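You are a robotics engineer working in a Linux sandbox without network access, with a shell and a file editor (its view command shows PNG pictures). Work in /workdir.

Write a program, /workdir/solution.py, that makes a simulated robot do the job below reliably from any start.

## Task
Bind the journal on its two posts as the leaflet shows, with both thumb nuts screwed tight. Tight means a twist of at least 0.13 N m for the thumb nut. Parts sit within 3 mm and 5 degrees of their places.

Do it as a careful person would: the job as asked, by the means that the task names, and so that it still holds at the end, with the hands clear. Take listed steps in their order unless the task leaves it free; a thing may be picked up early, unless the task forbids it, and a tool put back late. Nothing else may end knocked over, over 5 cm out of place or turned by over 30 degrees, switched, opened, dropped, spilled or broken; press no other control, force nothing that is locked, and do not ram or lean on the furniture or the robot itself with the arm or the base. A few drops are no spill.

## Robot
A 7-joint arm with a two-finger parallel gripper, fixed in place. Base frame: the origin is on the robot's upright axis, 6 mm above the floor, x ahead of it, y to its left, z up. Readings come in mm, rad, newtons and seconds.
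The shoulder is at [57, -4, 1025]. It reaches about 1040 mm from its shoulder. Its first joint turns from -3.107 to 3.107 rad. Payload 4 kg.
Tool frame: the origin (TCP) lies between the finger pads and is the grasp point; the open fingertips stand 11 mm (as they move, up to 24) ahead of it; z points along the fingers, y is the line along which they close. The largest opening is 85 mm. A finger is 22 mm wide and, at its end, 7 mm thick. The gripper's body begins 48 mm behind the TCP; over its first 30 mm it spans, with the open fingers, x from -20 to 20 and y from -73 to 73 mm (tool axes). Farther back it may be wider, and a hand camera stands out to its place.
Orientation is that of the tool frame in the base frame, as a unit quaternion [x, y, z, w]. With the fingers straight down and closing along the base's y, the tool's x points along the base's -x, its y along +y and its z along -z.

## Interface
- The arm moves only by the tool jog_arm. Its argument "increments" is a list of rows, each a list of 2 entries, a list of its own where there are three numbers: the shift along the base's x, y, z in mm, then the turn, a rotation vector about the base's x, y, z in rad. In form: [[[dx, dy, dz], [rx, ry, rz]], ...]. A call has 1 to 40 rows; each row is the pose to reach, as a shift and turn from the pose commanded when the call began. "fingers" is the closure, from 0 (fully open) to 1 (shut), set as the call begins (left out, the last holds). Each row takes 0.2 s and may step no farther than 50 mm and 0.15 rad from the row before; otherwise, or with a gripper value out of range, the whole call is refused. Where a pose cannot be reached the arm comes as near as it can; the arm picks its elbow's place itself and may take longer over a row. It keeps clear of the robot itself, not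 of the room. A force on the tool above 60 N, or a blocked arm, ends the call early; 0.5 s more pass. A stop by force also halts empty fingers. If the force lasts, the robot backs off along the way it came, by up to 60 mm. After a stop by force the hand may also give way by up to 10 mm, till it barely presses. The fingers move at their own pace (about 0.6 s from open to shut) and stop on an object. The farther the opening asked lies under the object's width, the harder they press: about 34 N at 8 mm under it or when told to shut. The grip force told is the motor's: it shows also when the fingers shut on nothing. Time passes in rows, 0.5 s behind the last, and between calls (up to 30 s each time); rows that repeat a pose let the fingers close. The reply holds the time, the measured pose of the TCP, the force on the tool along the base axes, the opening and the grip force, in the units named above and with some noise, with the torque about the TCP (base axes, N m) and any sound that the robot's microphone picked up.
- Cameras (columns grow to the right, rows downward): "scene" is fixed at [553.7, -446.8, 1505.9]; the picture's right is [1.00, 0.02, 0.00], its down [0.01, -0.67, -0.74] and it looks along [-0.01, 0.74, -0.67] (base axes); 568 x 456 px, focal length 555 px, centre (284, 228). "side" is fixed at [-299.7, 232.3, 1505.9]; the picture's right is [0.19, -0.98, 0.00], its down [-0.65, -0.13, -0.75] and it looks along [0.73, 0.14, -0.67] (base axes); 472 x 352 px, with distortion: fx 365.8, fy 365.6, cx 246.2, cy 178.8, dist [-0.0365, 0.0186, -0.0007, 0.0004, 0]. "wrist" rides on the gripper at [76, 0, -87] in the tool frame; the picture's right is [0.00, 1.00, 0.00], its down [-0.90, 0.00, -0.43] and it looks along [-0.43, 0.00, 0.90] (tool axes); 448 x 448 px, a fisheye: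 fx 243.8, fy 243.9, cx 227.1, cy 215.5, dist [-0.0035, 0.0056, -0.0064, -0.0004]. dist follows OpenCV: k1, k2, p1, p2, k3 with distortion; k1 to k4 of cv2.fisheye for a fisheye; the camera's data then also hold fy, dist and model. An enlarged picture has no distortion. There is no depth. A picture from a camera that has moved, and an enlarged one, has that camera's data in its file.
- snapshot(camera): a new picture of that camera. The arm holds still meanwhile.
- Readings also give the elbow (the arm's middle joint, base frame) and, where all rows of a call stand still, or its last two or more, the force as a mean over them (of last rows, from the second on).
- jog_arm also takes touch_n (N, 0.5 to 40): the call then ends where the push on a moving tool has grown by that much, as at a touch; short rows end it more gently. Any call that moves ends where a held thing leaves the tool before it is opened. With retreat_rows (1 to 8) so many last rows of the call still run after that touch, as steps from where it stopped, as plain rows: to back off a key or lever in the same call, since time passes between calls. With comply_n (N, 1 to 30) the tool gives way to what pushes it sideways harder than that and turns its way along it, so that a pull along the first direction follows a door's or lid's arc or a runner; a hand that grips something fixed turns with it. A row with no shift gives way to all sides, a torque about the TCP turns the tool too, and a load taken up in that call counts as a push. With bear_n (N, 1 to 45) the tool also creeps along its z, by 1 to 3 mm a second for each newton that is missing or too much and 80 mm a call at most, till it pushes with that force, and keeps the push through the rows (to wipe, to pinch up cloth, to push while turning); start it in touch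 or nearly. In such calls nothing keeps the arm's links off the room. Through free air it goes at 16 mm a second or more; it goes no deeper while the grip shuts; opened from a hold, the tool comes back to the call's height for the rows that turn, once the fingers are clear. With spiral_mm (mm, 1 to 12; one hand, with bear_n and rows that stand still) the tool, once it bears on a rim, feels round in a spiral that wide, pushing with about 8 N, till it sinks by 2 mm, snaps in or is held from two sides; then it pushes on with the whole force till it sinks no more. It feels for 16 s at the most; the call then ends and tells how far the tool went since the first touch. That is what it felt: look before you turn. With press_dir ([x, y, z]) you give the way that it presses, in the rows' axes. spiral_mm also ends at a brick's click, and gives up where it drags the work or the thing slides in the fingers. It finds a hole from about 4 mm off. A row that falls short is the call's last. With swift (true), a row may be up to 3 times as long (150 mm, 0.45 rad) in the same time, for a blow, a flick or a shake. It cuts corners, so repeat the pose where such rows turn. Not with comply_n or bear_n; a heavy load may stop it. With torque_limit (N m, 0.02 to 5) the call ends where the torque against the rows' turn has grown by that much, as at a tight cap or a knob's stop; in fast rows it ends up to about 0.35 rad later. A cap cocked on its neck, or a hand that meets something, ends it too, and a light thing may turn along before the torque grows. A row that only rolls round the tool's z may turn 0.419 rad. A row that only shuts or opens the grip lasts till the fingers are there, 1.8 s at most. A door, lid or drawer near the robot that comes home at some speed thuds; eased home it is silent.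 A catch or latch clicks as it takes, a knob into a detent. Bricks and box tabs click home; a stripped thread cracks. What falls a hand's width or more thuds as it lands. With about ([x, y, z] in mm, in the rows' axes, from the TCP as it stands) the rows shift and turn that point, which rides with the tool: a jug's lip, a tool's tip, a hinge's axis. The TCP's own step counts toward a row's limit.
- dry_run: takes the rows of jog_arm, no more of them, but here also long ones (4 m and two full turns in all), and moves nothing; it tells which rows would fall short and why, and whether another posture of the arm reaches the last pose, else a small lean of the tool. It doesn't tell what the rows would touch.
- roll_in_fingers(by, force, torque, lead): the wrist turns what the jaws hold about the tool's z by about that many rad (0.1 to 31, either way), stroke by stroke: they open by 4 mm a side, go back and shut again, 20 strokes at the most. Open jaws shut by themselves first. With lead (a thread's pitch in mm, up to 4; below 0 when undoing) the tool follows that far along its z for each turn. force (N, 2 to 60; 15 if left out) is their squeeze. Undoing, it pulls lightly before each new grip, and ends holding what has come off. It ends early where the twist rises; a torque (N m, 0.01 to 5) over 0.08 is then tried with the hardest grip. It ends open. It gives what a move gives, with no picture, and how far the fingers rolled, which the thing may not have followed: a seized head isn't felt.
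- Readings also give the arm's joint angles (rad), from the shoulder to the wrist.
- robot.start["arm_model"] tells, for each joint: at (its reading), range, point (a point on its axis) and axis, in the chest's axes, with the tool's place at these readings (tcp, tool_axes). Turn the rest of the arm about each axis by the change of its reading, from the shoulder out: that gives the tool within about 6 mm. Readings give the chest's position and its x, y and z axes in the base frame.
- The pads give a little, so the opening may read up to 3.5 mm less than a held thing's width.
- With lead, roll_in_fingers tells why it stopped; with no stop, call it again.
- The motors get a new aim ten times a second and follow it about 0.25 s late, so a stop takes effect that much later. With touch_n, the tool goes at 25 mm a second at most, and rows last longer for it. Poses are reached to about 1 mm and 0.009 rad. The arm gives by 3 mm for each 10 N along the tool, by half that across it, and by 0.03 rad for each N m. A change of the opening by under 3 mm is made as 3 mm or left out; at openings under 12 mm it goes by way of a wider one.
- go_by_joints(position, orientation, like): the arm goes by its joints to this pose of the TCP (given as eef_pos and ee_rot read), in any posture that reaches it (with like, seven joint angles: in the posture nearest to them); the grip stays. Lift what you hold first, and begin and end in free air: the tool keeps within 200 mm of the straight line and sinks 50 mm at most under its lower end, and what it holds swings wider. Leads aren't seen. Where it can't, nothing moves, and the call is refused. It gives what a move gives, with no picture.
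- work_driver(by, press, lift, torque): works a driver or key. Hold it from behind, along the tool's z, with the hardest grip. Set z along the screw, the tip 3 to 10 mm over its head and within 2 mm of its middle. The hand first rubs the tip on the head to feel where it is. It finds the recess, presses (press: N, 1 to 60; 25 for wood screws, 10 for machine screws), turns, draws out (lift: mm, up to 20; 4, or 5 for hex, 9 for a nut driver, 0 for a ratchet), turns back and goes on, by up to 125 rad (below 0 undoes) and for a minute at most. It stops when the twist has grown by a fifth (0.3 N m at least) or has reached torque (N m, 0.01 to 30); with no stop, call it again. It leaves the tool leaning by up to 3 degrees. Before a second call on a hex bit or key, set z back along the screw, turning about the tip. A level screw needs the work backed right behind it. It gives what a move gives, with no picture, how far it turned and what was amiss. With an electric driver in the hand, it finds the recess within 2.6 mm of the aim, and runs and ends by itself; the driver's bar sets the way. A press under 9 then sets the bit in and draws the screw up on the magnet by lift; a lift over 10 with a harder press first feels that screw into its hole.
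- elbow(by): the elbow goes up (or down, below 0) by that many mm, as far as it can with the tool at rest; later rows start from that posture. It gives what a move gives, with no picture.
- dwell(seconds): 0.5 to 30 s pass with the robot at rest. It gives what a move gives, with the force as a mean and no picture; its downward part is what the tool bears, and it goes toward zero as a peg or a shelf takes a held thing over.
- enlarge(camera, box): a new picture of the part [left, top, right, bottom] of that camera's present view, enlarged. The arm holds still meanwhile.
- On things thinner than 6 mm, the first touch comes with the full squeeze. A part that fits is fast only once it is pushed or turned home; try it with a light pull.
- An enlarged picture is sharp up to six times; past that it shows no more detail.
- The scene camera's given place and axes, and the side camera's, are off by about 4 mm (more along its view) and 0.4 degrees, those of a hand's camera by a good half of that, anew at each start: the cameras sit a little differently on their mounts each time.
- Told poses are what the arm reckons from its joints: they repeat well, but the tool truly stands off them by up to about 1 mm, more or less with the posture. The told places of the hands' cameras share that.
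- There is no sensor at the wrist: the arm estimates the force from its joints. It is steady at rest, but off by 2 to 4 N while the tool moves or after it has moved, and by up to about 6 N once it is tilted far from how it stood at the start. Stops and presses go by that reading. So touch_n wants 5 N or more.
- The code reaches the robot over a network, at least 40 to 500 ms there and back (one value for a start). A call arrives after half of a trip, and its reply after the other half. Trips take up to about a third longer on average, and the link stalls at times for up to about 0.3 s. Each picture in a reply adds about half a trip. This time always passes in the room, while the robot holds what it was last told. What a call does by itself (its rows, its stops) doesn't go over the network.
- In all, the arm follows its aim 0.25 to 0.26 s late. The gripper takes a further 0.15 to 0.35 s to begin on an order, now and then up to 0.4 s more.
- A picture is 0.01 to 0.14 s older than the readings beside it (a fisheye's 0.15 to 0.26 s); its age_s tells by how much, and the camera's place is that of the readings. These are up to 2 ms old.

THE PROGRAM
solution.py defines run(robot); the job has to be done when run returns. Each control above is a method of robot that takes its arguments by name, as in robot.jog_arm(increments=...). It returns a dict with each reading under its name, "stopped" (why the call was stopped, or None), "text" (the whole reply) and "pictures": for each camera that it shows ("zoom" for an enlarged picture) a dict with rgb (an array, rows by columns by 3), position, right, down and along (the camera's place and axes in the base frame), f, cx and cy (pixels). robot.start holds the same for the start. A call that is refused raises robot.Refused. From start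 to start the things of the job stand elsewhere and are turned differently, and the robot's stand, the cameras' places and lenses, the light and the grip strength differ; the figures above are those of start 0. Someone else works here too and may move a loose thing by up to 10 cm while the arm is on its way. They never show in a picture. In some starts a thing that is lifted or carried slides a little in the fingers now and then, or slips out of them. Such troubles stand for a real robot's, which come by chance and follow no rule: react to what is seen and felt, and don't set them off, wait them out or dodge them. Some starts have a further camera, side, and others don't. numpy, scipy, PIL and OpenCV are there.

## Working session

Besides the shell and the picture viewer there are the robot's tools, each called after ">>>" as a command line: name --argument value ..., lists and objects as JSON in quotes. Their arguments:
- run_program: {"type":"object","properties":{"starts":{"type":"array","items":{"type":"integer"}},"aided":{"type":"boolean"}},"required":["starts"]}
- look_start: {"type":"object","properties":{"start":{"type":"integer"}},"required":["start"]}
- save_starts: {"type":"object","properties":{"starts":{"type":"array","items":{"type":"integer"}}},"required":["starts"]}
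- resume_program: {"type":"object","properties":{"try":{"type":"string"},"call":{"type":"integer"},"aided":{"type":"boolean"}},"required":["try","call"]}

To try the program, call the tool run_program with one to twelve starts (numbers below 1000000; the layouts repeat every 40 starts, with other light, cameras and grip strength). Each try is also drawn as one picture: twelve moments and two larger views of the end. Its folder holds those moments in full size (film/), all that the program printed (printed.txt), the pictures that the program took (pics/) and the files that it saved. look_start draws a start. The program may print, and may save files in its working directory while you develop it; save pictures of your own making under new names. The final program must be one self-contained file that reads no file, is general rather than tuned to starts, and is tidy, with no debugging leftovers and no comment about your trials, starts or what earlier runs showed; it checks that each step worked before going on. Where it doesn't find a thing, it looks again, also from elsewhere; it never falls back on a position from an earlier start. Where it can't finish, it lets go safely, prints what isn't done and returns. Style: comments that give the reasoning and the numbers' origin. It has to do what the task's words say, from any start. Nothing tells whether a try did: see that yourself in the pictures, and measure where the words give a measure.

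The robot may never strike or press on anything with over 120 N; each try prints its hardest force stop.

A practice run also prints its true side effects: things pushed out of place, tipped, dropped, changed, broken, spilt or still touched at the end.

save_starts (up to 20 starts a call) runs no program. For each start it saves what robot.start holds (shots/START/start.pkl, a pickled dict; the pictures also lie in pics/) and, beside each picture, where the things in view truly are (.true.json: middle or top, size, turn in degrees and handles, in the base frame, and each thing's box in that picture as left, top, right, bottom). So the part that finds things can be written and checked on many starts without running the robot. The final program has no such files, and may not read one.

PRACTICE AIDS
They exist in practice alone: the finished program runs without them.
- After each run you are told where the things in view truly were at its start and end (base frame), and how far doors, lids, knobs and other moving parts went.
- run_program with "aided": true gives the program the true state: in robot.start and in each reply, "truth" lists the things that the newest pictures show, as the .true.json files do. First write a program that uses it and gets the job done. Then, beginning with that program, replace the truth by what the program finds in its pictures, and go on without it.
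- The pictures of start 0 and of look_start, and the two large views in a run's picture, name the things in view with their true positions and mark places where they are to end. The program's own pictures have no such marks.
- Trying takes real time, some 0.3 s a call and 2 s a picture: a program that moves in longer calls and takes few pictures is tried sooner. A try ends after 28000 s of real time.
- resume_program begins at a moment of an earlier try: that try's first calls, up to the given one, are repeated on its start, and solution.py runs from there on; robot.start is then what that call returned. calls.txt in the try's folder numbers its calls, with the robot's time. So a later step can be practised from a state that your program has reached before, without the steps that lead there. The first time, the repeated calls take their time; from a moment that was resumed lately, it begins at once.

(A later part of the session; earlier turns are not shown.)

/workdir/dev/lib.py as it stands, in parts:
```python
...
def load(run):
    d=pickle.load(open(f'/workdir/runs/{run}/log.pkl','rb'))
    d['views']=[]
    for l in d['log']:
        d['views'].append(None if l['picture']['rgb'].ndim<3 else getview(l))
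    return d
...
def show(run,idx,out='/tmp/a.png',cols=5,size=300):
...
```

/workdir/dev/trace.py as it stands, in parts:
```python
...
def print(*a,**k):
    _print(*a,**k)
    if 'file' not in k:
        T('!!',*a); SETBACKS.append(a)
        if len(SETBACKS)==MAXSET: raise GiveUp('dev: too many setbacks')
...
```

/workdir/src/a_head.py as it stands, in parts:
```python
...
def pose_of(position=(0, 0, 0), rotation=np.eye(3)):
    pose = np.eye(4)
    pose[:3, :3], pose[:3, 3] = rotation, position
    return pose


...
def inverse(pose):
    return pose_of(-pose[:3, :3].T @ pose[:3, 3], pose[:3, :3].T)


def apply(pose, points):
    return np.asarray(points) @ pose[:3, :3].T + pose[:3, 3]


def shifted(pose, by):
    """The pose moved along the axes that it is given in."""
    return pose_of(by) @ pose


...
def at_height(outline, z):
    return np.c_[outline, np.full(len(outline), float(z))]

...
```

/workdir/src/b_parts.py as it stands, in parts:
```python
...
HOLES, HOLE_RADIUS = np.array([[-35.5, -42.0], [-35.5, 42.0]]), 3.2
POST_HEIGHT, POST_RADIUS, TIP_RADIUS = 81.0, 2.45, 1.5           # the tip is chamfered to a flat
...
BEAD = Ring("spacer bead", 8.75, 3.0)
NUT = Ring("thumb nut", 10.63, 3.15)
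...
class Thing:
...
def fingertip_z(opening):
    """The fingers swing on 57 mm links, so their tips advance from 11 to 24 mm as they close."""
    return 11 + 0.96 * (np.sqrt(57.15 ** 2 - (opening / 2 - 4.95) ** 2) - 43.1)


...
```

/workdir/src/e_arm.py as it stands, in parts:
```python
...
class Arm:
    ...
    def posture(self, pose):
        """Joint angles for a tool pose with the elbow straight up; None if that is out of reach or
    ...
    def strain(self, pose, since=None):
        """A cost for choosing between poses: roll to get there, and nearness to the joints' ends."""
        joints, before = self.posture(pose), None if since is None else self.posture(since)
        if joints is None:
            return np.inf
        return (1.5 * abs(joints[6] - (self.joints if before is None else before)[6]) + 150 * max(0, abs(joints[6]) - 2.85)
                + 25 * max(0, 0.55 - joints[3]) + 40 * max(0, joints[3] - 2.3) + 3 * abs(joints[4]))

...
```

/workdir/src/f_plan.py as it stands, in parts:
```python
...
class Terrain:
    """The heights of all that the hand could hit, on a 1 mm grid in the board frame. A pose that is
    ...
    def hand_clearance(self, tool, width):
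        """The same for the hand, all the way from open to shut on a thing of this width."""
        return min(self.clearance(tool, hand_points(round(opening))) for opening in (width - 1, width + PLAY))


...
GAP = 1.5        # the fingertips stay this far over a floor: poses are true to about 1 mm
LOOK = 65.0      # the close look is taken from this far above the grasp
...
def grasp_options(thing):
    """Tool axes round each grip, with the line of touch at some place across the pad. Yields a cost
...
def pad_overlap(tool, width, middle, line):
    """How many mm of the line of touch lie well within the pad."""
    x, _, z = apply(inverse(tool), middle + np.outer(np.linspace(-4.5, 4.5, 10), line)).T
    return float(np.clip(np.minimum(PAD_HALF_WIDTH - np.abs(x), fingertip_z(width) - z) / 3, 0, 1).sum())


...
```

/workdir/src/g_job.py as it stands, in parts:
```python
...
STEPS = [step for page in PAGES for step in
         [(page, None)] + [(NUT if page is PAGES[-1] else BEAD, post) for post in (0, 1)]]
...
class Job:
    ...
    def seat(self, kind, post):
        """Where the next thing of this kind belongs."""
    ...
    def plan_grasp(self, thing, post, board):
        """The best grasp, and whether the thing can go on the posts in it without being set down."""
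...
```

```bash
cd /workdir && for s in 2 5 6; do echo "== $s"; grep -B4 -A2 '^!! Step' runs/018_start$s/trace.txt | grep -v -e plan_spot | awk '/^survey/{print substr($0,1,420); next}{print substr($0,1,135)}' ; done; grep -m1 '^survey' runs/018_start2/trace.txt | tr ';' '\n' | grep nut;  sed -n '/==== 15/,/==== 16/p' runs/018_start7/trace.txt | grep -e plan_g -e measure | cut -c1-120
```

```text
== 2
  call 405 roll_in_fingers {'by': 31, 'lead': 0.8, 'torque': 0.2} eef_pos: [334.5, 348.5, 854.7] | contact_force: [-0.5, -1.0, -0.7] | 
  call 407 roll_in_fingers {'by': 31, 'lead': 0.8, 'torque': 0.2} eef_pos: [335.2, 348.9, 854.7] | contact_force: [-0.6, -1.1, -1.8] | 
is_seated[c411 v173 0.0s] True sup0.95
add[c411 v173 1.8s] ==== 17 thumb nut done
!! Step 18: there is no way to grip the thumb nut.
is_seated[c415 v174 0.0s] False sup0.21
is_seated[c418 v175 0.0s] False sup0.24
== 5
plan_grasp[c269 v128 0.1s] [314.2 -79.3  27.1] y31 t0.5 held [12.98  5.76 24.43] sk0.0 direct True
look_closely[c272 v129 0.1s] pink page [328.3 -76.6   3.6] y-179 t0.3 e0 sup0.35 
plan_grasp[c272 v129 0.1s] [314.3 -78.4  28.1] y31 t0.3 held [12.97  5.75 24.43] sk0.0 direct True
pick[c276 v129 0.4s] open 38.1 q[ 0.28  1.43 -0.25]
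!! Step 10: the pink page can't be threaded in this grip.
measure_load[c279 v130 0.0s] [12.65  5.51 24.94] sk0.3 sup0.89 part [328.4 -76.5  58.3] y-179 t0.6 F[-0.3  1.3 -0.3]
--
measure_load[c423 v201 0.0s] [-0.38 -0.14 19.5 ] sk0.4 sup0.89 part [ 24.9 -59.1  98.2] y30 t1.2 F[0.5 0.2 0.8]
measure_load[c425 v202 0.0s] [ 0.02 -0.16 19.28] sk0.7 sup0.84 part [-36.1 -40.8  90.4] y30 t0.4 F[-0.2  2.7  0.6]
  call 426 jog_arm {'touch_n': 8.0} eef_pos: [404.0, 364.5, 860.7] | contact_force: [-1.4, 1.9, 0.5] | moment: [-0.34, -0.29, -0.08] | 
measure_load[c427 v203 0.0s] [ 0.23 -0.76 18.96] sk0.7 sup0.89 part [-36.8 -40.5  85.8] y30 t0.3 F[-1.4  1.9  0.5]
!! Step 14: the spacer bead can't be threaded in this grip.
measure_load[c431 v204 0.0s] [ 0.78 -0.1  19.51] sk0.7 sup0.87 part [-36.9 -40.3 116. ] y30 t0.0 F[ 0.1  0.1 -0.7]
--
  call 556 roll_in_fingers {'by': 31, 'lead': 0.8, 'torque': 0.2} eef_pos: [399.9, 361.9, 851.8] | contact_force: [-0.1, 1.4, 1.1] | me
  call 558 roll_in_fingers {'by': 31, 'lead': 0.8, 'torque': 0.2} eef_pos: [400.7, 362.1, 852.0] | contact_force: [-0.7, 2.0, 0.2] | me
is_seated[c562 v267 0.0s] True sup0.95
add[c562 v267 1.7s] ==== 17 thumb nut done
!! Step 18: there is no way to grip the thumb nut.
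is_seated[c566 v268 0.0s] False sup0.32
is_seated[c569 v269 0.0s] False sup0.22
survey[c595 v292 13.0s] 5 beads 1 nuts: bead [-253.7  175.5   -7.9] y180 t81.5 e17; bead [-55.7 -67.5  10. ] y0 t70.7 e16; nut [270.1 183.8 -13. ] y0 t0.1 e45; bead [ 55.5 -65.1  10. ] y180 t70.5 e17; bead [253.5 178.5  -9.3] y1 t90.0 e15; bead [55.3 57.8 10.1] y180 t70.0 e15
!! Step 18: there is no way to grip the thumb nut.
!! Stopped, as dev: too many setbacks. Not done: thumb nut.
wall 3202 s
== 6
add[c206 v100 0.7s] ==== 7 yellow page done
plan_grasp[c206 v100 0.2s] [150.8  18.7  25.9] y135 t0.0 held [-0.    0.   20.91] sk0.0 direct True
look_closely[c209 v101 0.1s] spacer bead [150.8  18.7   5. ] y-0 t0.0 e48 sup0.82 
plan_grasp[c209 v101 0.1s] [150.7  18.7  25.9] y120 t0.0 held [ 0.   -0.   20.91] sk0.0 direct True
!! Step 8: the spacer bead isn't in the fingers as planned.
is_seated[c218 v102 0.0s] False sup0.35
is_seated[c221 v103 0.0s] False sup0.30
--
look_closely[c326 v163 0.1s] spacer bead [205.4   9.1   5. ] y-0 t0.0 e49 sup0.87 
plan_grasp[c326 v163 0.1s] [205.4   9.1  25.9] y105 t0.0 held [ 0.   -0.   20.91] sk0.0 direct True
pick[c330 v163 0.5s] open 17.7 q[-0.01  1.58  0.56]
  call 331 jog_arm {} eef_pos: [408.9, 280.1, 837.2] | contact_force: [-1.8, 0.0, 1.0] | moment: [0.06, -0.4, -0.12] | opening: 0.0 | s
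!! Step 11: a move ended early (stopped in row 4: the held thing left the tool; the commanded pose is now the measured one).
is_seated[c336 v164 0.0s] False sup0.30
is_seated[c339 v165 0.0s] False sup0.38
--
is_seated[c461 v229 0.0s] True sup0.93
add[c461 v229 0.9s] ==== 14 spacer bead done
plan_grasp[c461 v229 0.4s] [225.7 207.8  12. ] y-60 t7.0 held [ 8.7   0.   24.09] sk7.0 direct True
look_closely[c464 v230 0.1s] spacer bead [228.4 203.4 -13. ] y-0 t0.0 e48 sup0.93 
!! Step 15: there is no way to grip the spacer bead.
is_seated[c468 v231 0.0s] False sup0.34
is_seated[c471 v232 0.0s] False sup0.29
survey[c64 v50 12.9s] 11 beads 2 nuts: teal [381.6 132.4   5.3] y178 t0.7 e0
 nut [  57.  -127.4    5. ] y0 t0.0 e60
 nut [-56.6 -63.9  11.7] y0 t70.8 e18
plan_grasp[c394 v170 0.1s] [-164.9  -89.8   25.4] y-130 t1.4 held [ -0.02 -11.42  22.69] sk0.0 direct True
plan_grasp[c397 v171 0.1s] [-165.6  -90.    26.3] y-130 t0.3 held [ -0.01 -11.48  22.68] sk0.0 direct True
measure_load[c406 v174 0.0s] [  0.21 -10.3   23.14] sk0.3 sup0.97 part [42.2  0.2 95.3] y1 t0.4 F[-0.3  0.9  0. ]
measure_load[c408 v175 0.0s] [ -0.13 -10.24  22.81] sk0.3 sup0.95 part [ 1.7 -0.8 87.7] y1 t0.1 F[ 1.4  0.8 -0.1]
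measure_load[c410 v176 0.0s] [  0.19 -10.53  23.16] sk0.3 sup0.95 part [ 1.2  0.5 88.1] y1 t0.1 F[-0.4  0.   1.2]
measure_load[c412 v177 0.0s] [  0.55 -10.33  22.78] sk0.2 sup0.95 part [ 1.9 -0.8 87.8] y1 t0.4 F[ 0.1 -0.3  0.4]
measure_load[c414 v178 0.0s] [  0.26 -10.21  23.06] sk0.3 sup0.94 part [ 1.1 -0.3 88.6] y1 t0.4 F[ 1.8 -0.7 -0.9]
measure_load[c416 v179 0.0s] [  0.48 -10.28  22.97] sk0.3 sup0.92 part [ 1.3 -0.2 76.5] y1 t0.2 F[1.3 0.1 1.4]
measure_load[c418 v180 0.0s] [  0.3  -10.08  22.93] sk0.3 sup0.89 part [ 1.5  0.1 74. ] y1 t0.7 F[0.4 0.5 0. ]
measure_load[c422 v183 0.0s] [  0.49 -10.34  23.17] sk0.3 sup0.92 part [ 1.3  0.6 74.5] y1 t0.5 F[ 0.1 -0.4  1. ]
measure_load[c426 v186 0.0s] [  0.43 -10.22  22.88] sk0.3 sup0.90 part [ 1.3  0.7 74.2] y1 t0.5 F[ 0.5  0.4 -0.4]
measure_load[c430 v189 0.0s] [  0.28 -10.41  22.9 ] sk0.4 sup0.89 part [ 1.3  0.8 74.3] y1 t0.5 F[ 0.3  0.6 -0.5]
measure_load[c434 v192 0.0s] [  0.07 -10.3   22.98] sk0.4 sup0.88 part [ 1.6  0.9 74.3] y1 t0.4 F[ 1.2  1.  -0.4]
measure_load[c438 v195 0.0s] [  0.32 -10.12  22.73] sk0.5 sup0.90 part [ 1.6  1.2 75. ] y1 t0.2 F[2.2 0.5 0.5]
measure_load[c442 v198 0.0s] [ 0.34 -9.99 23.01] sk0.3 sup0.90 part [ 2.   1.1 74.6] y1 t0.2 F[ 0.4  1.3 -0.3]
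measure_load[c446 v201 0.0s] [ 0.21 -9.93 22.78] sk0.6 sup0.94 part [ 2.1  1.3 74.9] y1 t0.3 F[ 0.7 -0.3  1.7]
```

```bash
cd /workdir && grep -h roll_in runs/018_start{2,5,6}/trace.txt | sed -e 's/roll_in_fingers {[^}]*}//' -e 's/contact_force[^|]*| //' | cut -c1-260; grep -h -A1 "touch_n': 6" runs/018_start{2,5,6}/trace.txt | grep measure | awk '{print $(NF-9),$(NF-8),$(NF-7),$(NF-6),$(NF-5),$(NF-4)}' | tr '\n' ';'; echo; sed -n '/Step 18/,$p' runs/018_start2/trace.txt | cut -c1-200 | head -12;  sed -n '/Step 15/,/==== 15/p' runs/018_start6/trace.txt | cut -c1-200; python3 - <<'E'
from dev.lib import *
show('018_start7',[172,173,180,181,182,209,210,212,213],'/tmp/a.png',5,320)
show('018_start6',[230],'/tmp/b.png',1,320)
a=cv2.imread('/tmp/a.png'); a[320:,1280:]=cv2.imread('/tmp/b.png'); cv2.imwrite('/tmp/a.png',a)
E
```

```text
  call 403  eef_pos: [335.1, 347.8, 855.5] | mean force: [-0.4, -1.14, -1.65] | moment: [0.09, -0.17, 0.09] | opening: 31.8 | fingers rolled: 16.057 | strokes: 6
  call 405  eef_pos: [334.5, 348.5, 854.7] | mean force: [-0.56, -1.1, -0.58] | moment: [0.14, -0.16, 0.06] | opening: 31.8 | fingers rolled: 15.708 | strokes: 6
  call 407  eef_pos: [335.2, 348.9, 854.7] | mean force: [-0.97, -1.49, -1.69] | moment: [0.24, -0.2, 0.06] | opening: 31.8 | fingers rolled: 6.51 | strokes: 5 | stopped: the twist at the wrist rose to the torque asked for
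  call 451  eef_pos: [396.1, 405.6, 855.4] | mean force: [-1.29, -1.66, -1.57] | moment: [0.21, -0.22, -0.03] | opening: 32.9 | fingers rolled: 13.788 | strokes: 5
  call 453  eef_pos: [397.0, 405.9, 855.9] | mean force: [-0.04, -0.53, -2.07] | moment: [0.11, -0.09, 0.1] | opening: 32.5 | fingers rolled: 15.708 | strokes: 6
  call 455  eef_pos: [396.9, 406.0, 855.8] | mean force: [0.35, -0.91, -1.17] | moment: [0.13, -0.1, 0.13] | opening: 33.2 | fingers rolled: 8.762 | strokes: 5 | stopped: the twist at the wrist rose to the torque asked for
  call 554  eef_pos: [401.1, 362.8, 853.4] | mean force: [0.19, 2.35, -0.96] | moment: [-0.51, -0.01, -0.07] | opening: 32.0 | fingers rolled: 17.977 | strokes: 6
  call 556  eef_pos: [399.9, 361.9, 851.8] | mean force: [-0.17, 1.41, 1.01] | moment: [-0.38, 0.01, -0.14] | opening: 32.0 | fingers rolled: 15.882 | strokes: 6
  call 558  eef_pos: [400.7, 362.1, 852.0] | mean force: [-1.14, 1.59, 0.69] | moment: [-0.42, -0.17, -0.04] | opening: 31.6 | fingers rolled: 4.73 | strokes: 4 | stopped: the twist at the wrist rose to the torque asked for
  call 559  eef_pos: [304.6, 379.8, 849.8] | mean force: [-0.95, -0.04, -0.44] | moment: [0.13, -0.39, -0.11] | opening: 32.0 | fingers rolled: 17.628 | strokes: 6
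  call 561  eef_pos: [304.2, 379.5, 847.7] | mean force: [-2.48, -1.1, 1.03] | moment: [0.29, -0.56, -0.18] | opening: 32.0 | fingers rolled: 15.708 | strokes: 6
  call 563  eef_pos: [304.3, 379.3, 847.7] | mean force: [-2.78, 0.3, -0.43] | moment: [0.04, -0.52, -0.13] | opening: 31.3 | fingers rolled: 4.712 | strokes: 4 | stopped: the twist at the wrist rose to the torque asked for
  call 581  eef_pos: [366.0, 437.4, 850.6] | mean force: [-2.84, -1.27, 0.2] | moment: [0.29, -0.38, -0.12] | opening: 32.8 | fingers rolled: 15.359 | strokes: 6
  call 583  eef_pos: [365.8, 439.3, 849.1] | mean force: [-2.69, 2.22, -0.56] | moment: [-0.35, -0.45, -0.15] | opening: 32.0 | fingers rolled: 15.708 | strokes: 6
    reply = arm.read(arm.robot.roll_in_fingers(by=31, lead=PITCH, torque=TIGHT))
sup0.91 part [-34.9 41.6 76.9] y15;part [ 0.1 -1. 73.4] y-0;part [ 0.3 0.5 73.9] y0;part [-0.6 -1. 73.8] y1 t0.5;sup0.88 part [-34.7 -43.3 81.3] y15;part [-35.1 41.5 80.9] y30 t1.5;sup0.83 part [-0.4 0.8 74.3] y-1;sup0.81 part [-0.3 0.7 74.3] y-1;sup0.81 part [-0.2 1.6 74.5] y-1;sup0.89 part [-36.1 -41.2 77.6] y-0;sup0.85 part [-0.7 0.6 74.6] y-1;sup0.89 part [-36.4 -41. 77.5] y30;sup0.78 part [-0.9 0.6 74.3] y-1;part [-36.7 -40.6 81.6] y15 t1.2;part [-35.1 -41.2 77.7] y30 t2.3;sup0.77 part [-34.8 -40.6 77.6] y30;sup0.78 part [-36.3 42.8 77.5] y30;part [-35.4 44.1 77.3] y30 t1.8;sup0.83 part [-36. -40. 77.3] y30;sup0.92 part [-35.5 -40.2 77.4] y30;sup0.83 part [-36.4 -39.5 77.4] y30;sup0.81 part [-35.1 43.8 77.9] y15;part [-35.5 -40.7 81.5] y30 t1.2;sup0.89 part [-34.6 42.8 81.3] y45;
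!! Step 18: there is no way to grip the thumb nut.
is_seated[c415 v174 0.0s] False sup0.21
is_seated[c418 v175 0.0s] False sup0.24
survey[c435 v188 4.5s] 3 beads 1 nuts: bead [-253.6  177.7   -7.9] y-180 t81.8 e19; bead [-56.  -65.2  10. ] y0 t71.5 e17; bead [ 56.3 -67.1  10. ] y180 t71.0 e17; nut [242.2 193.  -13. ] y-0 t0.0 e43
plan_grasp[c435 v188 0.2s] [242.2 193.    7.8] y-60 t0.0 held [ 0.    0.   20.77] sk0.0 direct True
look_closely[c438 v189 0.1s] thumb nut [242.8 191.8 -13. ] y-0 t0.0 e52 sup0.24 
plan_grasp[c438 v189 0.1s] [242.8 191.8   7.8] y-60 t0.0 held [ 0.   -0.   20.77] sk0.0 direct True
pick[c442 v189 0.5s] open 21.7 q[ 0.41  0.57 -2.2 ]
find_tips[c445 v190 0.0s] True [-34.77  41.19] sup1.00 
measure_load[c446 v191 0.0s] [ 0.41 -0.32 20.5 ] sk0.8 sup0.88 part [-93.   72.1  97.1] y30 t0.6 F[-0.7 -2.  -1.1]
measure_load[c448 v192 0.0s] [ 0.39  0.15 20.47] sk1.8 sup0.86 part [-34.7  41.1  90.4] y30 t1.0 F[-1.  -1.2 -1. ]
  call 449 jog_arm {'touch_n': 6} eef_pos: [397.5, 406.1, 856.9] | contact_force: [0.2, 0.6, -0.1] | moment: [0.27, -0.2, 0.13] | opening: 21.7 | stopped in row 11: TOUCH
!! Step 15: there is no way to grip the spacer bead.
is_seated[c468 v231 0.0s] False sup0.34
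is_seated[c471 v232 0.0s] False sup0.29
survey[c500 v258 14.1s] 3 beads 2 nuts: front [-178.1  -91.6    2.4] y-172 t1.2 e0; bead [-253.   176.1   -7.9] y-180 t81.1 e15; nut [218.7 -79.3   5. ] y0 t0.0 e47; nut [158.7 -73.4   5. ] y-0 t0.0 e
plan_grasp[c500 v258 0.2s] [231.1 198.4   9.1] y120 t7.0 held [ 2.49 -0.   22.55] sk6.9 direct True
look_closely[c503 v259 0.1s] spacer bead [227.6 203.1 -13. ] y-0 t0.0 e49 sup0.88 
plan_grasp[c503 v259 0.2s] [230.2 198.5   9.1] y120 t7.0 held [ 2.49 -0.   22.53] sk7.0 direct True
pick[c507 v259 0.6s] open 17.2 q[-0.08  0.78  0.82]
find_tips[c510 v260 0.0s] True [-35.22  43.81] sup1.00 
measure_load[c511 v261 0.0s] [ 3.04 -0.16 21.53] sk6.0 sup0.88 part [-0.6  9.2 98.2] y15 t0.9 F[-1.4  0.3 -0.3]
measure_load[c513 v262 0.0s] [ 3.19  0.02 20.99] sk5.8 sup0.86 part [-35.9  43.9  90.4] y15 t0.9 F[0.6 0.3 0.1]
measure_load[c515 v263 0.0s] [ 3.34 -0.04 20.89] sk6.1 sup0.83 part [-35.3  43.5  79.1] y15 t0.6 F[-1.2 -0.1 -0.4]
  call 516 jog_arm {'touch_n': 6} eef_pos: [365.4, 433.4, 848.9] | contact_force: [-2.4, -1.2, 0.1] | moment: [0.22, -0.19, -0.04] | opening: 17.2 | stopped in row 5: TOUCH
measure_load[c517 v264 0.0s] [ 3.41 -0.07 20.96] sk5.9 sup0.81 part [-35.1  43.8  77.9] y15 t0.2 F[-2.4 -1.2  0.1]
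find_tips[c518 v265 0.0s] True [-35.1   43.29] sup0.64 off [  0.4   -0.53 -10.  ]
is_seated[c523 v266 0.0s] True sup0.86
add[c523 v266 16.3s] ==== 15 spacer bead done
```

View /tmp/a.png

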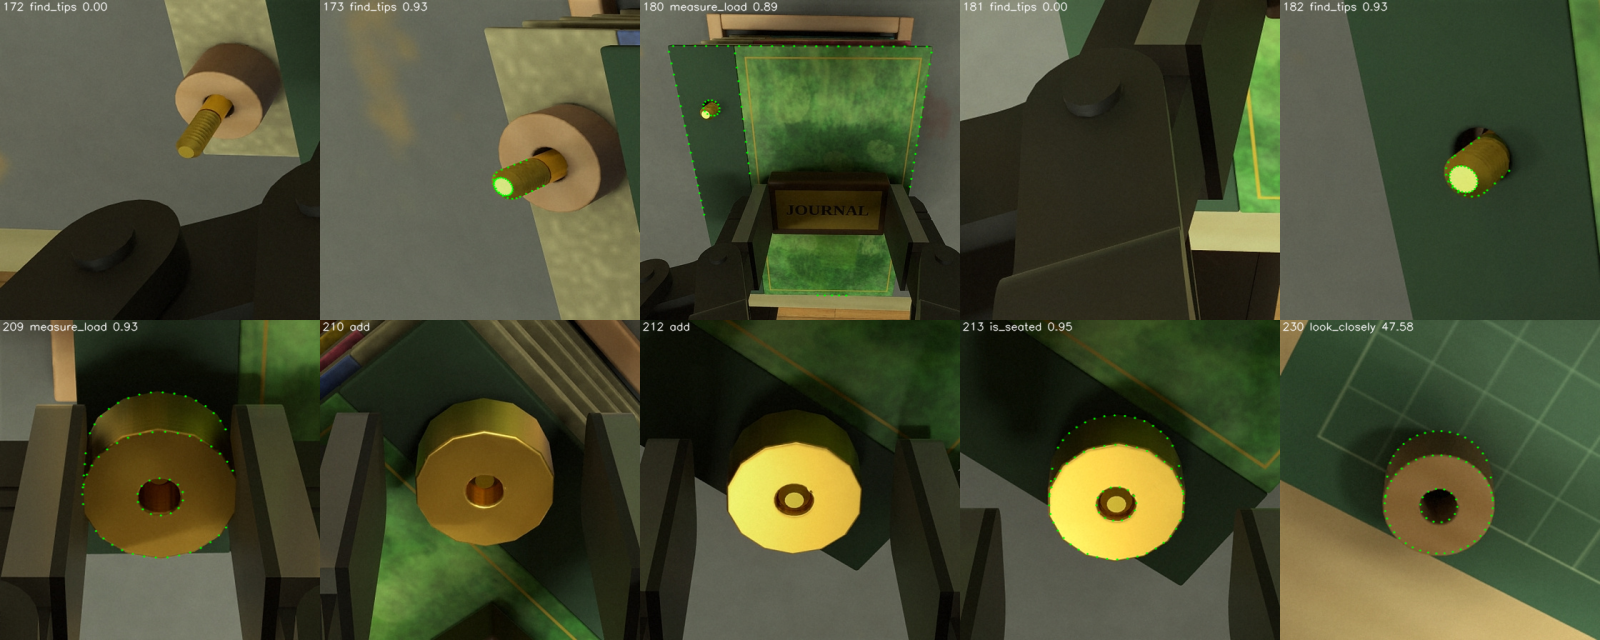

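```bash
cd /workdir && cat > dev/p1.py <<'E'
from dev.lib import *
import pickle
def job(start,run):
    class R: pass
    R.start=pickle.load(open(f'/workdir/shots/{start}/start.pkl','rb'))
    j=Job(R); j.board=pickle.load(open(f'/workdir/runs/{run}/log.pkl','rb'))['B']
    j.tips=apply(j.board,at_height(HOLES,POST_HEIGHT)); return j
if __name__=='__main__':
  for st,kind,p,n in ((5,NUT,[270.1,183.8,-13],17),(6,BEAD,[228.4,203.4,-13],14)):
    j=job(st,f'018_start{st}')
    for k,post in STEPS[:n]: j.bound.append(Thing(k,j.seat(k,post)))
    th=Thing(kind,j.board@pose_of(p)); j.loose=[th]
    print(np.linalg.norm((th.pose[:3,3]-j.arm.shoulder)[:2]), j.arm.upper_arm,j.arm.forearm,j.arm.hand)
    terrain=Terrain(j.board,j.bound,2.5); k=0
    for cost, axes, offset, width, middle, line in sorted(grasp_options(th), key=lambda option: option[0]):
        tool = pose_of(middle - axes @ [offset, 0, fingertip_z(width) - 6], axes)
        if j.arm.posture(tool) is None: continue
        s=j.arm.strain(shifted(tool,Z*LOOK)); c=terrain.hand_clearance(tool,width)
        tool = shifted(tool, Z * max(0.0, GAP - c))
        if k<3 or (k<2000 and k%250==0): print(round(cost,1),s,round(c,1),pad_overlap(tool,width,middle,line),(inverse(j.board)@tool)[:3,2])
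        k+=1
    try: print(j.plan_grasp(th,1,j.board)[2])
    except Setback as e: print(e)
E
python3 -m dev.p1
```

```text
766.7845713818887 420.7888425326888 314.407379048266 309.5002100160838
3.4 inf -19.8 0.0 [ 0.06  0.11 -0.99]
3.4 inf -19.8 0.0 [ 0.06  0.11 -0.99]
3.4 inf -2.7 5.3171162216125225 [ 0.03  0.12 -0.99]
9.8 6.622548612150808 -24.6 0.0 [ 0.35  0.09 -0.93]
14.2 8.758433758443978 -1.7 4.435772223379824 [ 0.    0.57 -0.82]
False
708.8039806416025 420.7776253557216 314.4320912375198 309.50008077543373
0.0 15.865671479939392 -1.0 6.95677175874868 [ 0.  0. -1.]
0.0 4.7482183281014265 -51.4 0.0 [ 0.  0. -1.]
0.0 9.067908226576678 -1.0 6.956771758716506 [-0.  0. -1.]
3.4 3.3360618337855863 -2.7 5.330711797478436 [ 0.06  0.11 -0.99]
6.6 1.6413508820935678 -4.9 3.288797203293022 [-0.17  0.17 -0.97]
9.8 1.258542996900355 -41.1 0.0 [ 0.35  0.09 -0.93]
14.0 6.962004719125494 -7.7 1.8090035610351172 [-0.58  0.33 -0.74]
True
```

```bash
cd /workdir && ls && cat build.sh && wc -l src/* && cat src/a_head.py src/b_parts.py src/c_vision.py
```

```text
__pycache__
build.sh
dev
mont.py
pics
runs
shots
solution.py
src
start0
#!/bin/sh
# build.sh [extra dev files]: concatenate the sources into solution.py
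cd /workdir && cat src/[a-z]_*.py "$@" > solution.py && python3 -m py_compile solution.py && wc -l solution.py
  129 src/a_head.py
   93 src/b_parts.py
  202 src/c_vision.py
  250 src/d_find.py
  139 src/e_arm.py
  146 src/f_plan.py
  623 src/g_job.py
 1582 total
"""Bind the chunky journal on its two posts and screw both thumb nuts tight.

The leaflet's steps: teal, brown, yellow, pink and blue page, each followed by a spacer bead on
either post, then the front cover and the two nuts.

Everything is found with the wrist camera, by fitting the parts' edges to enlarged pictures. Each
part is looked at just before it is gripped, measured again in the fingers together with the post
tips, lowered with a force guard and checked where it lies. A part that can't be gripped square (too
far away, or lying on its side) is first set down upright on a free spot.

Units are mm, rad and N. A pose is a 4 x 4 matrix. The board frame has its origin on the board's top
in the middle of the jig, x from the posts to the pages' free edge, y towards the leaflet.
"""
import itertools
from dataclasses import dataclass
from functools import lru_cache

import cv2
import numpy as np
from scipy.optimize import least_squares
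from scipy.spatial.transform import Rotation

DEG = np.pi / 180
X, Y, Z = np.eye(3)


class Setback(Exception):
    """A step didn't work, but the job can go on after a new look."""


class GiveUp(Exception):
    """The job can't be finished."""


# ---------------------------------------------------------------------------------------- geometry

def pose_of(position=(0, 0, 0), rotation=np.eye(3)):
    pose = np.eye(4)
    pose[:3, :3], pose[:3, 3] = rotation, position
    return pose


def turn(vector):
    return Rotation.from_rotvec(vector).as_matrix()


def turn_vector(rotation):
    return Rotation.from_matrix(rotation).as_rotvec()


def inverse(pose):
    return pose_of(-pose[:3, :3].T @ pose[:3, 3], pose[:3, :3].T)


def apply(pose, points):
    return np.asarray(points) @ pose[:3, :3].T + pose[:3, 3]


def shifted(pose, by):
    """The pose moved along the axes that it is given in."""
    return pose_of(by) @ pose


def nudged(pose, step):
    """The pose moved along (step[:3]) and turned about (step[3:]) its own axes."""
    return pose @ pose_of(step[:3], turn(step[3:]))


def unit(vectors):
    vectors = np.asarray(vectors, float)
    return vectors / np.maximum(np.linalg.norm(vectors, axis=-1, keepdims=True), 1e-12)


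def wrap(angle):
    return (angle + np.pi) % (2 * np.pi) - np.pi


def angle_between(a, b):
    return float(np.arccos(np.clip(unit(a) @ unit(b), -1, 1)))


def swing(a, b):
    """The smallest turn, as a vector, that takes direction a to direction b."""
    return unit(np.cross(a, b)) * angle_between(a, b)


def heading(rotation):
    return float(np.arctan2(rotation[1, 0], rotation[0, 0]))


def level(pose):
    """The pose with its z axis set upright."""
    return pose_of(pose[:3, 3], turn(swing(pose[:3, 2], Z)) @ pose[:3, :3])


def fingers_down(yaw=0.0, lean=(0, 0, 0)):
    """Tool axes with the fingers down, turned about the vertical and then leant by a turn vector."""
    return turn(lean) @ turn(Z * yaw) @ np.diag([-1.0, 1.0, -1.0])


def yaw_and_lean(rotation):
    """The inverse of fingers_down."""
    lean = swing(-Z, rotation[:, 2])
    return heading(turn(-lean) @ rotation @ np.diag([-1.0, 1.0, -1.0])), lean


def rectangle(x0, x1, y0, y1):
    return np.array([[x0, y0], [x1, y0], [x1, y1], [x0, y1]], float)


def polygon(radius, corners, centre=(0, 0), phase=0.0):
    angles = phase + np.arange(corners) * 2 * np.pi / corners
    return np.c_[np.cos(angles), np.sin(angles)] * radius + centre


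def at_height(outline, z):
    return np.c_[outline, np.full(len(outline), float(z))]

def inside(outline, points, margin=0.0):
    """Which points lie, seen from above, in a convex anticlockwise outline grown by the margin."""
    along = unit(np.roll(outline, -1, 0) - outline)
    offsets = np.asarray(points)[..., None, :2] - outline
    return (along[:, 1] * offsets[..., 0] - along[:, 0] * offsets[..., 1]).max(-1) <= margin


def grid_points(*axes):
    return np.stack(np.meshgrid(*axes), -1).reshape(-1, len(axes))



# ----------------------------------------------------------------- the parts and the hand, as sizes
# All sizes were measured in rectified wrist pictures, good to about 0.3 mm.

BOARD = rectangle(-380, 380, -160, 160)
TABLE_Z = -18.0                                   # the board is this thick
TABLE_FRONT = -205.0
LEAFLET = np.array([[-210, 228, TABLE_Z], [320, 228, TABLE_Z], [320, 360, 260], [-210, 360, 260]])  # at its nearest
JIG, JIG_HEIGHT = rectangle(-56.5, 56.5, -74, 74), 10.0
SHEET, SHEET_THICKNESS = rectangle(-47.5, 47.5, -65, 65), 3.0    # pages and covers alike
PRINT = rectangle(-23.5, 47.5, -65, 65)           # the coloured part, beside the spine strip
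PANEL = rectangle(-23, 43.25, -60.25, 60.25)      # the orange paper inside the back cover
PANEL_Z = 3.3
HOLES, HOLE_RADIUS = np.array([[-35.5, -42.0], [-35.5, 42.0]]), 3.2
POST_HEIGHT, POST_RADIUS, TIP_RADIUS = 81.0, 2.45, 1.5           # the tip is chamfered to a flat
THREAD = 10.0                                     # the threaded length; it ends in a small step
ORNAMENT_X = 11.5                                 # each page's ornament is the only thing to grip
BEVEL = 0.7                                       # its rounded edge shows this far below its top
RING_HEIGHT = 10.0                                # beads and nuts alike


@dataclass(frozen=True, eq=False)
class Page:
    """A kind of page. Its frame: the middle of the upper face, z up, x away from the holes."""
    name: str
    colours: tuple        # typical RGB of the print and of the ornament
    ornament: np.ndarray  # outline
    height: float         # of the ornament
    grips: tuple          # directions in which the fingers can close on it, in degrees from x


@dataclass(frozen=True)
class Ring:
    """A bead or a nut. Its frame: the middle, z along the bore."""
    name: str
    radius: float
    bore: float           # radius


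def _block(length, width):
    return rectangle(ORNAMENT_X - length / 2, ORNAMENT_X + length / 2, -width / 2, width / 2)


_ANY_WAY = tuple(range(0, 180, 15))
PAGES = (  # in the leaflet's order
    Page("teal page", ((78, 146, 148), (182, 143, 98)), polygon(19.0, 32, (ORNAMENT_X, 0)), 10, _ANY_WAY),
    Page("brown page", ((142, 80, 57), (195, 188, 165)), _block(25, 50), 10, (0, 90)),
    Page("yellow page", ((222, 176, 75), (180, 185, 210)), _block(34, 34), 10, (0, 90)),
    Page("pink page", ((190, 85, 122), (109, 73, 50)), polygon(22.0, 6, (ORNAMENT_X, 0), 30 * DEG), 10, (0, 60, 120)),
    Page("blue page", ((91, 110, 170), (225, 203, 175)), polygon(17.7, 32, (ORNAMENT_X, 0)), 10, _ANY_WAY),
    Page("front cover", ((98, 137, 76), (150, 120, 65)), _block(50, 28), 9, (0, 90)),
)
BEAD = Ring("spacer bead", 8.75, 3.0)
NUT = Ring("thumb nut", 10.63, 3.15)


@dataclass(eq=False)
class Thing:
    kind: object          # a Page or a Ring
    pose: np.ndarray
    evidence: float = 0   # how sure the pictures are of it


CAMERA_MOUNT = pose_of([75.7, 0.1, -87.3],        # as drawn; the true one is calibrated at each start
                       turn(Y * -25.5 * DEG) @ np.array([[0.0, -1, 0], [1, 0, 0], [0, 0, 1]]))
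STROKE = 85.0                                     # the widest opening
PAD_HALF_WIDTH = 11.0
PALM_Z = -48.0


def fingertip_z(opening):
    """The fingers swing on 57 mm links, so their tips advance from 11 to 24 mm as they close."""
    return 11 + 0.96 * (np.sqrt(57.15 ** 2 - (opening / 2 - 4.95) ** 2) - 43.1)


def hand_boxes(opening):
    """The hand as boxes (low corner, high corner) in the tool frame; the first four are the fingers."""
    half, tip = opening / 2, fingertip_z(opening)
    one_side = [((-11, half, tip - 37), (11, half + 7.5, tip)),             # pad
                ((-9, half + 7, tip - 37), (9, half + 14, tip - 5)),        # the finger's back
                ((-15, half - 3, tip - 55), (15, half + 34, tip - 32)),     # knuckle
                ((-18, 5, -95), (18, 73, tip - 55))]                        # links
    boxes = []
    for (x0, y0, z0), (x1, y1, z1) in one_side:
        boxes += [((x0, y0, z0), (x1, y1, z1)), ((x0, -y1, z0), (x1, -y0, z1))]
    boxes += [((-20, -38, -100), (20, 38, PALM_Z)),                         # palm
              ((-54, -16, -121), (-30, 16, -80)),                           # plug
              ((-38, -38, -200), (38, 38, -98)),                            # body
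              ((-48, -48, -350), (48, 48, -200)),                           # wrist
              ((37, -49, -168), (78, 49, -130)),                            # the arm's own camera
              ((38, -15, -122), (98, 15, -79))]                             # hand camera
    return np.array(boxes, float)


# ------------------------------------------------------------------------------ pictures and edges

def past_hand(points, opening, eye=CAMERA_MOUNT[:3, 3]):
    """Which points, given in the tool frame, the fingers and the palm don't hide from the camera."""
    rays = points - eye + 1e-9
    seen = np.ones(rays.shape[:-1], bool)
    for low, high in hand_boxes(opening)[:9]:
        a, b = (low - 0.4 - eye) / rays, (high + 0.4 - eye) / rays
        enter, leave = np.minimum(a, b).max(-1), np.maximum(a, b).min(-1)
        seen &= ~((enter < leave) & (enter < 1) & (leave > 0))
    return seen


class View:
    """An enlarged (hence distortion-free) wrist picture, with the camera's calibrated pose."""

    def __init__(self, picture, correction, opening):
        axes = np.array([picture["right"], picture["down"], picture["along"]]).T
        self.told = pose_of(picture["position"], Rotation.from_matrix(axes).as_matrix())
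        self.pose = self.told @ correction
        self.tool = self.told @ inverse(CAMERA_MOUNT)
        self.opening = opening
        self.f = float(picture["f"])
        self.centre = np.array([picture["cx"], picture["cy"]]) - 0.5  # told from the pixel's corner
        self.rgb = np.asarray(picture["rgb"], np.float32)
        self._blurred = {0: self.rgb}
        self._fields = {}

    @property
    def eye(self):
        return self.pose[:3, 3]

    def project(self, points):
        local = (np.asarray(points) - self.eye) @ self.pose[:3, :3]
        return local[..., :2] / np.maximum(local[..., 2:], 1e-6) * self.f + self.centre

    def pixel_size(self, point):
        return float((np.asarray(point) - self.eye) @ self.pose[:3, 2]) / self.f

    def onto_plane(self, pixels, point, normal=Z):
        flat = (np.asarray(pixels, float) - self.centre) / self.f
        rays = np.concatenate([flat, np.ones_like(flat[..., :1])], -1) @ self.pose[:3, :3].T
        return self.eye + rays * (((point - self.eye) @ normal) / (rays @ normal))[..., None]

    def shows(self, points, border=3):
        """Which points are inside the picture and not behind the fingers or the palm."""
        pixels = self.project(points)
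        framed = ((pixels > border) & (pixels < np.array(self.rgb.shape[1::-1]) - 1 - border)).all(-1)
        to_tool = inverse(self.tool)
        return framed & past_hand(apply(to_tool, points), self.opening, apply(to_tool, self.eye))

    def blurred(self, sigma):
        key = round(sigma * 2) / 2
        if key not in self._blurred:
            self._blurred[key] = cv2.GaussianBlur(self.rgb, (0, 0), key)
        return self._blurred[key]

    def colours(self, pixels, sigma=0):
        return sample(self.blurred(sigma), pixels)

    def edge_field(self, sigma):
        """Per pixel, an edge's doubled direction as a vector, of length 1 for any clear edge."""
        key = max(1.0, round(sigma * 2) / 2)
        if key not in self._fields:
            image = np.log(self.blurred(key) + 15)  # ratios, so that shade doesn't matter
            gx, gy = (cv2.Sobel(image, -1, *d, scale=key / 8) for d in ((1, 0), (0, 1)))
            field = np.dstack([(gx * gx - gy * gy).sum(2), 2 * (gx * gy).sum(2)])
            size = np.linalg.norm(field, axis=2, keepdims=True) + 1e-9
            self._fields[key] = field / size * np.sqrt(size) / (np.sqrt(size) + 0.06)
        return self._fields[key]

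    def from_above(self, frame, xs, ys):
        """The picture laid onto the frame's xy plane (rows follow ys), and where it is valid."""
        points = apply(frame, np.dstack([*np.meshgrid(xs, ys), np.zeros((len(ys), len(xs)))]))
        shrink = abs(xs[1] - xs[0]) / self.pixel_size(points[len(ys) // 2, len(xs) // 2])
        return self.colours(self.project(points), 0.4 * shrink if shrink > 1.3 else 0), self.shows(points)


def sample(image, pixels):
    """The image's values at fractional pixels, for any shape of array."""
    flat = np.asarray(pixels, np.float32).reshape(-1, 2)
    rows = -(-len(flat) // 1024)
    grid = np.resize(flat, (rows, 1024, 2))
    values = cv2.remap(image, grid, None, cv2.INTER_LINEAR, borderMode=cv2.BORDER_REPLICATE)
    return values.reshape(rows * 1024, -1)[:len(flat)].reshape(*np.shape(pixels)[:-1], -1)


# An edge model is a function that, given the camera's place in the thing's own frame, returns the
# edges in sight as rows [point, direction, darker]. Where darker is 1 the picture has to get darker
# to the right of the direction (seen from above); that tells a rim from the foot of its wall.

def outline_edges(outline, z, spacing, darker=0.0):
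    """Points along an anticlockwise outline (clockwise for a hole), clear of its corners."""
    rows = []
    for a, b in zip(outline, np.roll(outline, -1, 0)):
        count = max(1, round(np.linalg.norm(b - a) / spacing))
        for share in (np.arange(count) + 0.5) / count:
            rows.append([*(a + share * (b - a)), z, *unit(b - a), 0, darker])
    return np.array(rows)


def circle_edges(centre, radius, count, darker=0.0):
    """Points on a level circle; a negative radius makes it a hole."""
    out = at_height(polygon(1, count), 0)
    return np.c_[centre + out * abs(radius), np.cross(Z, out) * np.sign(radius), np.full(count, darker)]


def wall_in_sight(edges, eye):
    """Sine of the angle under which the wall below each point of a rim is seen."""
    return (np.cross(edges[:, 3:6], Z) * unit(eye - edges[:, :3])).sum(1)


def with_shaded_wall(edges, eye):
    return np.c_[edges[:, :6], wall_in_sight(edges, eye) > 0.05]


def edge_pixels(view, model, pose):
    """The model's visible edge points in the picture: rows, pixels and normals to the right."""
    rows = model(apply(inverse(pose), view.eye))
    rows = rows[view.shows(apply(pose, rows[:, :3]))]
    pixels = view.project(apply(pose, rows[:, :3]))
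    along = unit(view.project(apply(pose, rows[:, :3] + 0.1 * rows[:, 3:6])) - pixels)
    return rows, pixels, np.c_[-along[:, 1], along[:, 0]]


def seek_edges(view, pixels, normals, darker, reach):
    """Distance in pixels from each point to the best edge across it, and that edge's contrast."""
    step = max(0.5, reach / 8)
    offsets = np.arange(-np.ceil(reach / step) - 2, np.ceil(reach / step) + 3) * step
    along = np.c_[normals[:, 1], -normals[:, 0]]
    grid = (pixels[:, None, None] + offsets[:, None, None] * normals[:, None, None]
            + np.arange(-2, 3)[:, None] * max(1, step) * along[:, None, None])
    profile = view.colours(grid, max(0.5, 0.7 * step)).mean(2)  # the mean along it calms the texture
    slope = profile[:, 2:] - profile[:, :-2]
    strength = np.linalg.norm(slope, axis=2)
    strength[(slope.sum(2) > 0) & (darker[:, None] > 0)] = 0
    left, mid, right = strength[:, :-2], strength[:, 1:-1], strength[:, 2:]
    offsets = offsets[2:-2]
    merit = mid * ((mid >= left) & (mid > right)) * np.exp(-(offsets / reach) ** 2)
    at = np.arange(len(pixels)), merit.argmax(1)
    curve = np.minimum(left[at] - 2 * mid[at] + right[at], -1e-6)
    distance = offsets[at[1]] + step * np.clip(0.5 * (left[at] - right[at]) / curve, -0.5, 0.5)
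    contrast = mid[at] / (profile[:, 2:-2][at].mean(1) + 20) * (merit[at] > 0)
    return distance, contrast


def fit_edges(view, model, guess, reaches, slack, axes=np.eye(3)):
    """The pose that lays the model's edges on the picture's, sought within ever shorter reaches (mm).
    Slack tells how far it may be off the guess, along and about the axes. Robust weights let hidden
    or wrongly matched stretches drop out."""
    def moved(step):
        return pose_of(guess[:3, 3] + axes @ step[:3], turn(axes @ step[3:]) @ guess[:3, :3])

    step, prior = np.zeros(6), np.asarray(slack, float) ** -2
    size = view.pixel_size(guess[:3, 3])
    for reach in reaches:
        rows, pixels, normals = edge_pixels(view, model, moved(step))
        if len(rows) < 6:
            break
        distance, contrast = seek_edges(view, pixels, normals, rows[:, 6], max(1.5, reach / size))
        error, trust = -distance * size, np.clip(contrast / 0.15, 0, 1) ** 2 / 0.3 ** 2  # an edge is good to 0.3 mm
        slopes = np.array([((view.project(apply(moved(step + probe), rows[:, :3])) - pixels) * normals).sum(1)
                           for probe in 1e-4 * np.eye(6)]).T * size / 1e-4
        change = np.zeros(6)
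        for scale in (reach, reach / 2, reach / 3, reach / 4, reach / 4):
            weight = trust / (1 + ((error + slopes @ change) / scale) ** 2) ** 2
            change = -np.linalg.solve(slopes.T @ (slopes * weight[:, None]) + np.diag(prior),
                                      slopes.T @ (error * weight) + step * prior)
        step = step + change
    return moved(step)


def edge_support(view, model, pose, tolerance=0.3):
    """The share of the model's edges in sight that the picture bears out (0 if few are in sight)."""
    rows, pixels, normals = edge_pixels(view, model, pose)
    if len(rows) < 0.3 * len(model(apply(inverse(pose), view.eye))):
        return 0.0
    tolerance = max(0.8, tolerance / view.pixel_size(pose[:3, 3]))
    distance, contrast = seek_edges(view, pixels, normals, rows[:, 6], 4 * tolerance)
    return float(np.mean((np.abs(distance) < tolerance) * np.clip(contrast / 0.06, 0, 1)))


def doubled(directions):
    """Directions at twice their angle, so that opposite ones are alike."""
    return np.c_[directions[:, 0] ** 2 - directions[:, 1] ** 2, 2 * directions[:, 0] * directions[:, 1]]


def slide_model(view, model, pose, reach, normal=Z, blur=0.4):
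    """Slide the model over the picture by up to reach, in the plane with that normal, to where its
    edges agree best. Returns the agreement (-1 to 1) and the pose."""
    rows, pixels, normals = edge_pixels(view, model, pose)
    if len(rows) < 12:
        return -1.0, pose
    size = view.pixel_size(pose[:3, 3])
    sigma = max(1.0, blur / size)
    steps = np.arange(-round(reach / size / sigma), round(reach / size / sigma) + 1) * sigma
    shifts = grid_points(steps, steps)
    scores = (sample(view.edge_field(sigma), pixels + shifts[:, None]) * doubled(normals)).sum(2).mean(1)
    place = view.onto_plane(view.project(pose[:3, 3]) + shifts[scores.argmax()], pose[:3, 3], normal)
    return float(scores.max()), pose_of(place, pose[:3, :3])
```

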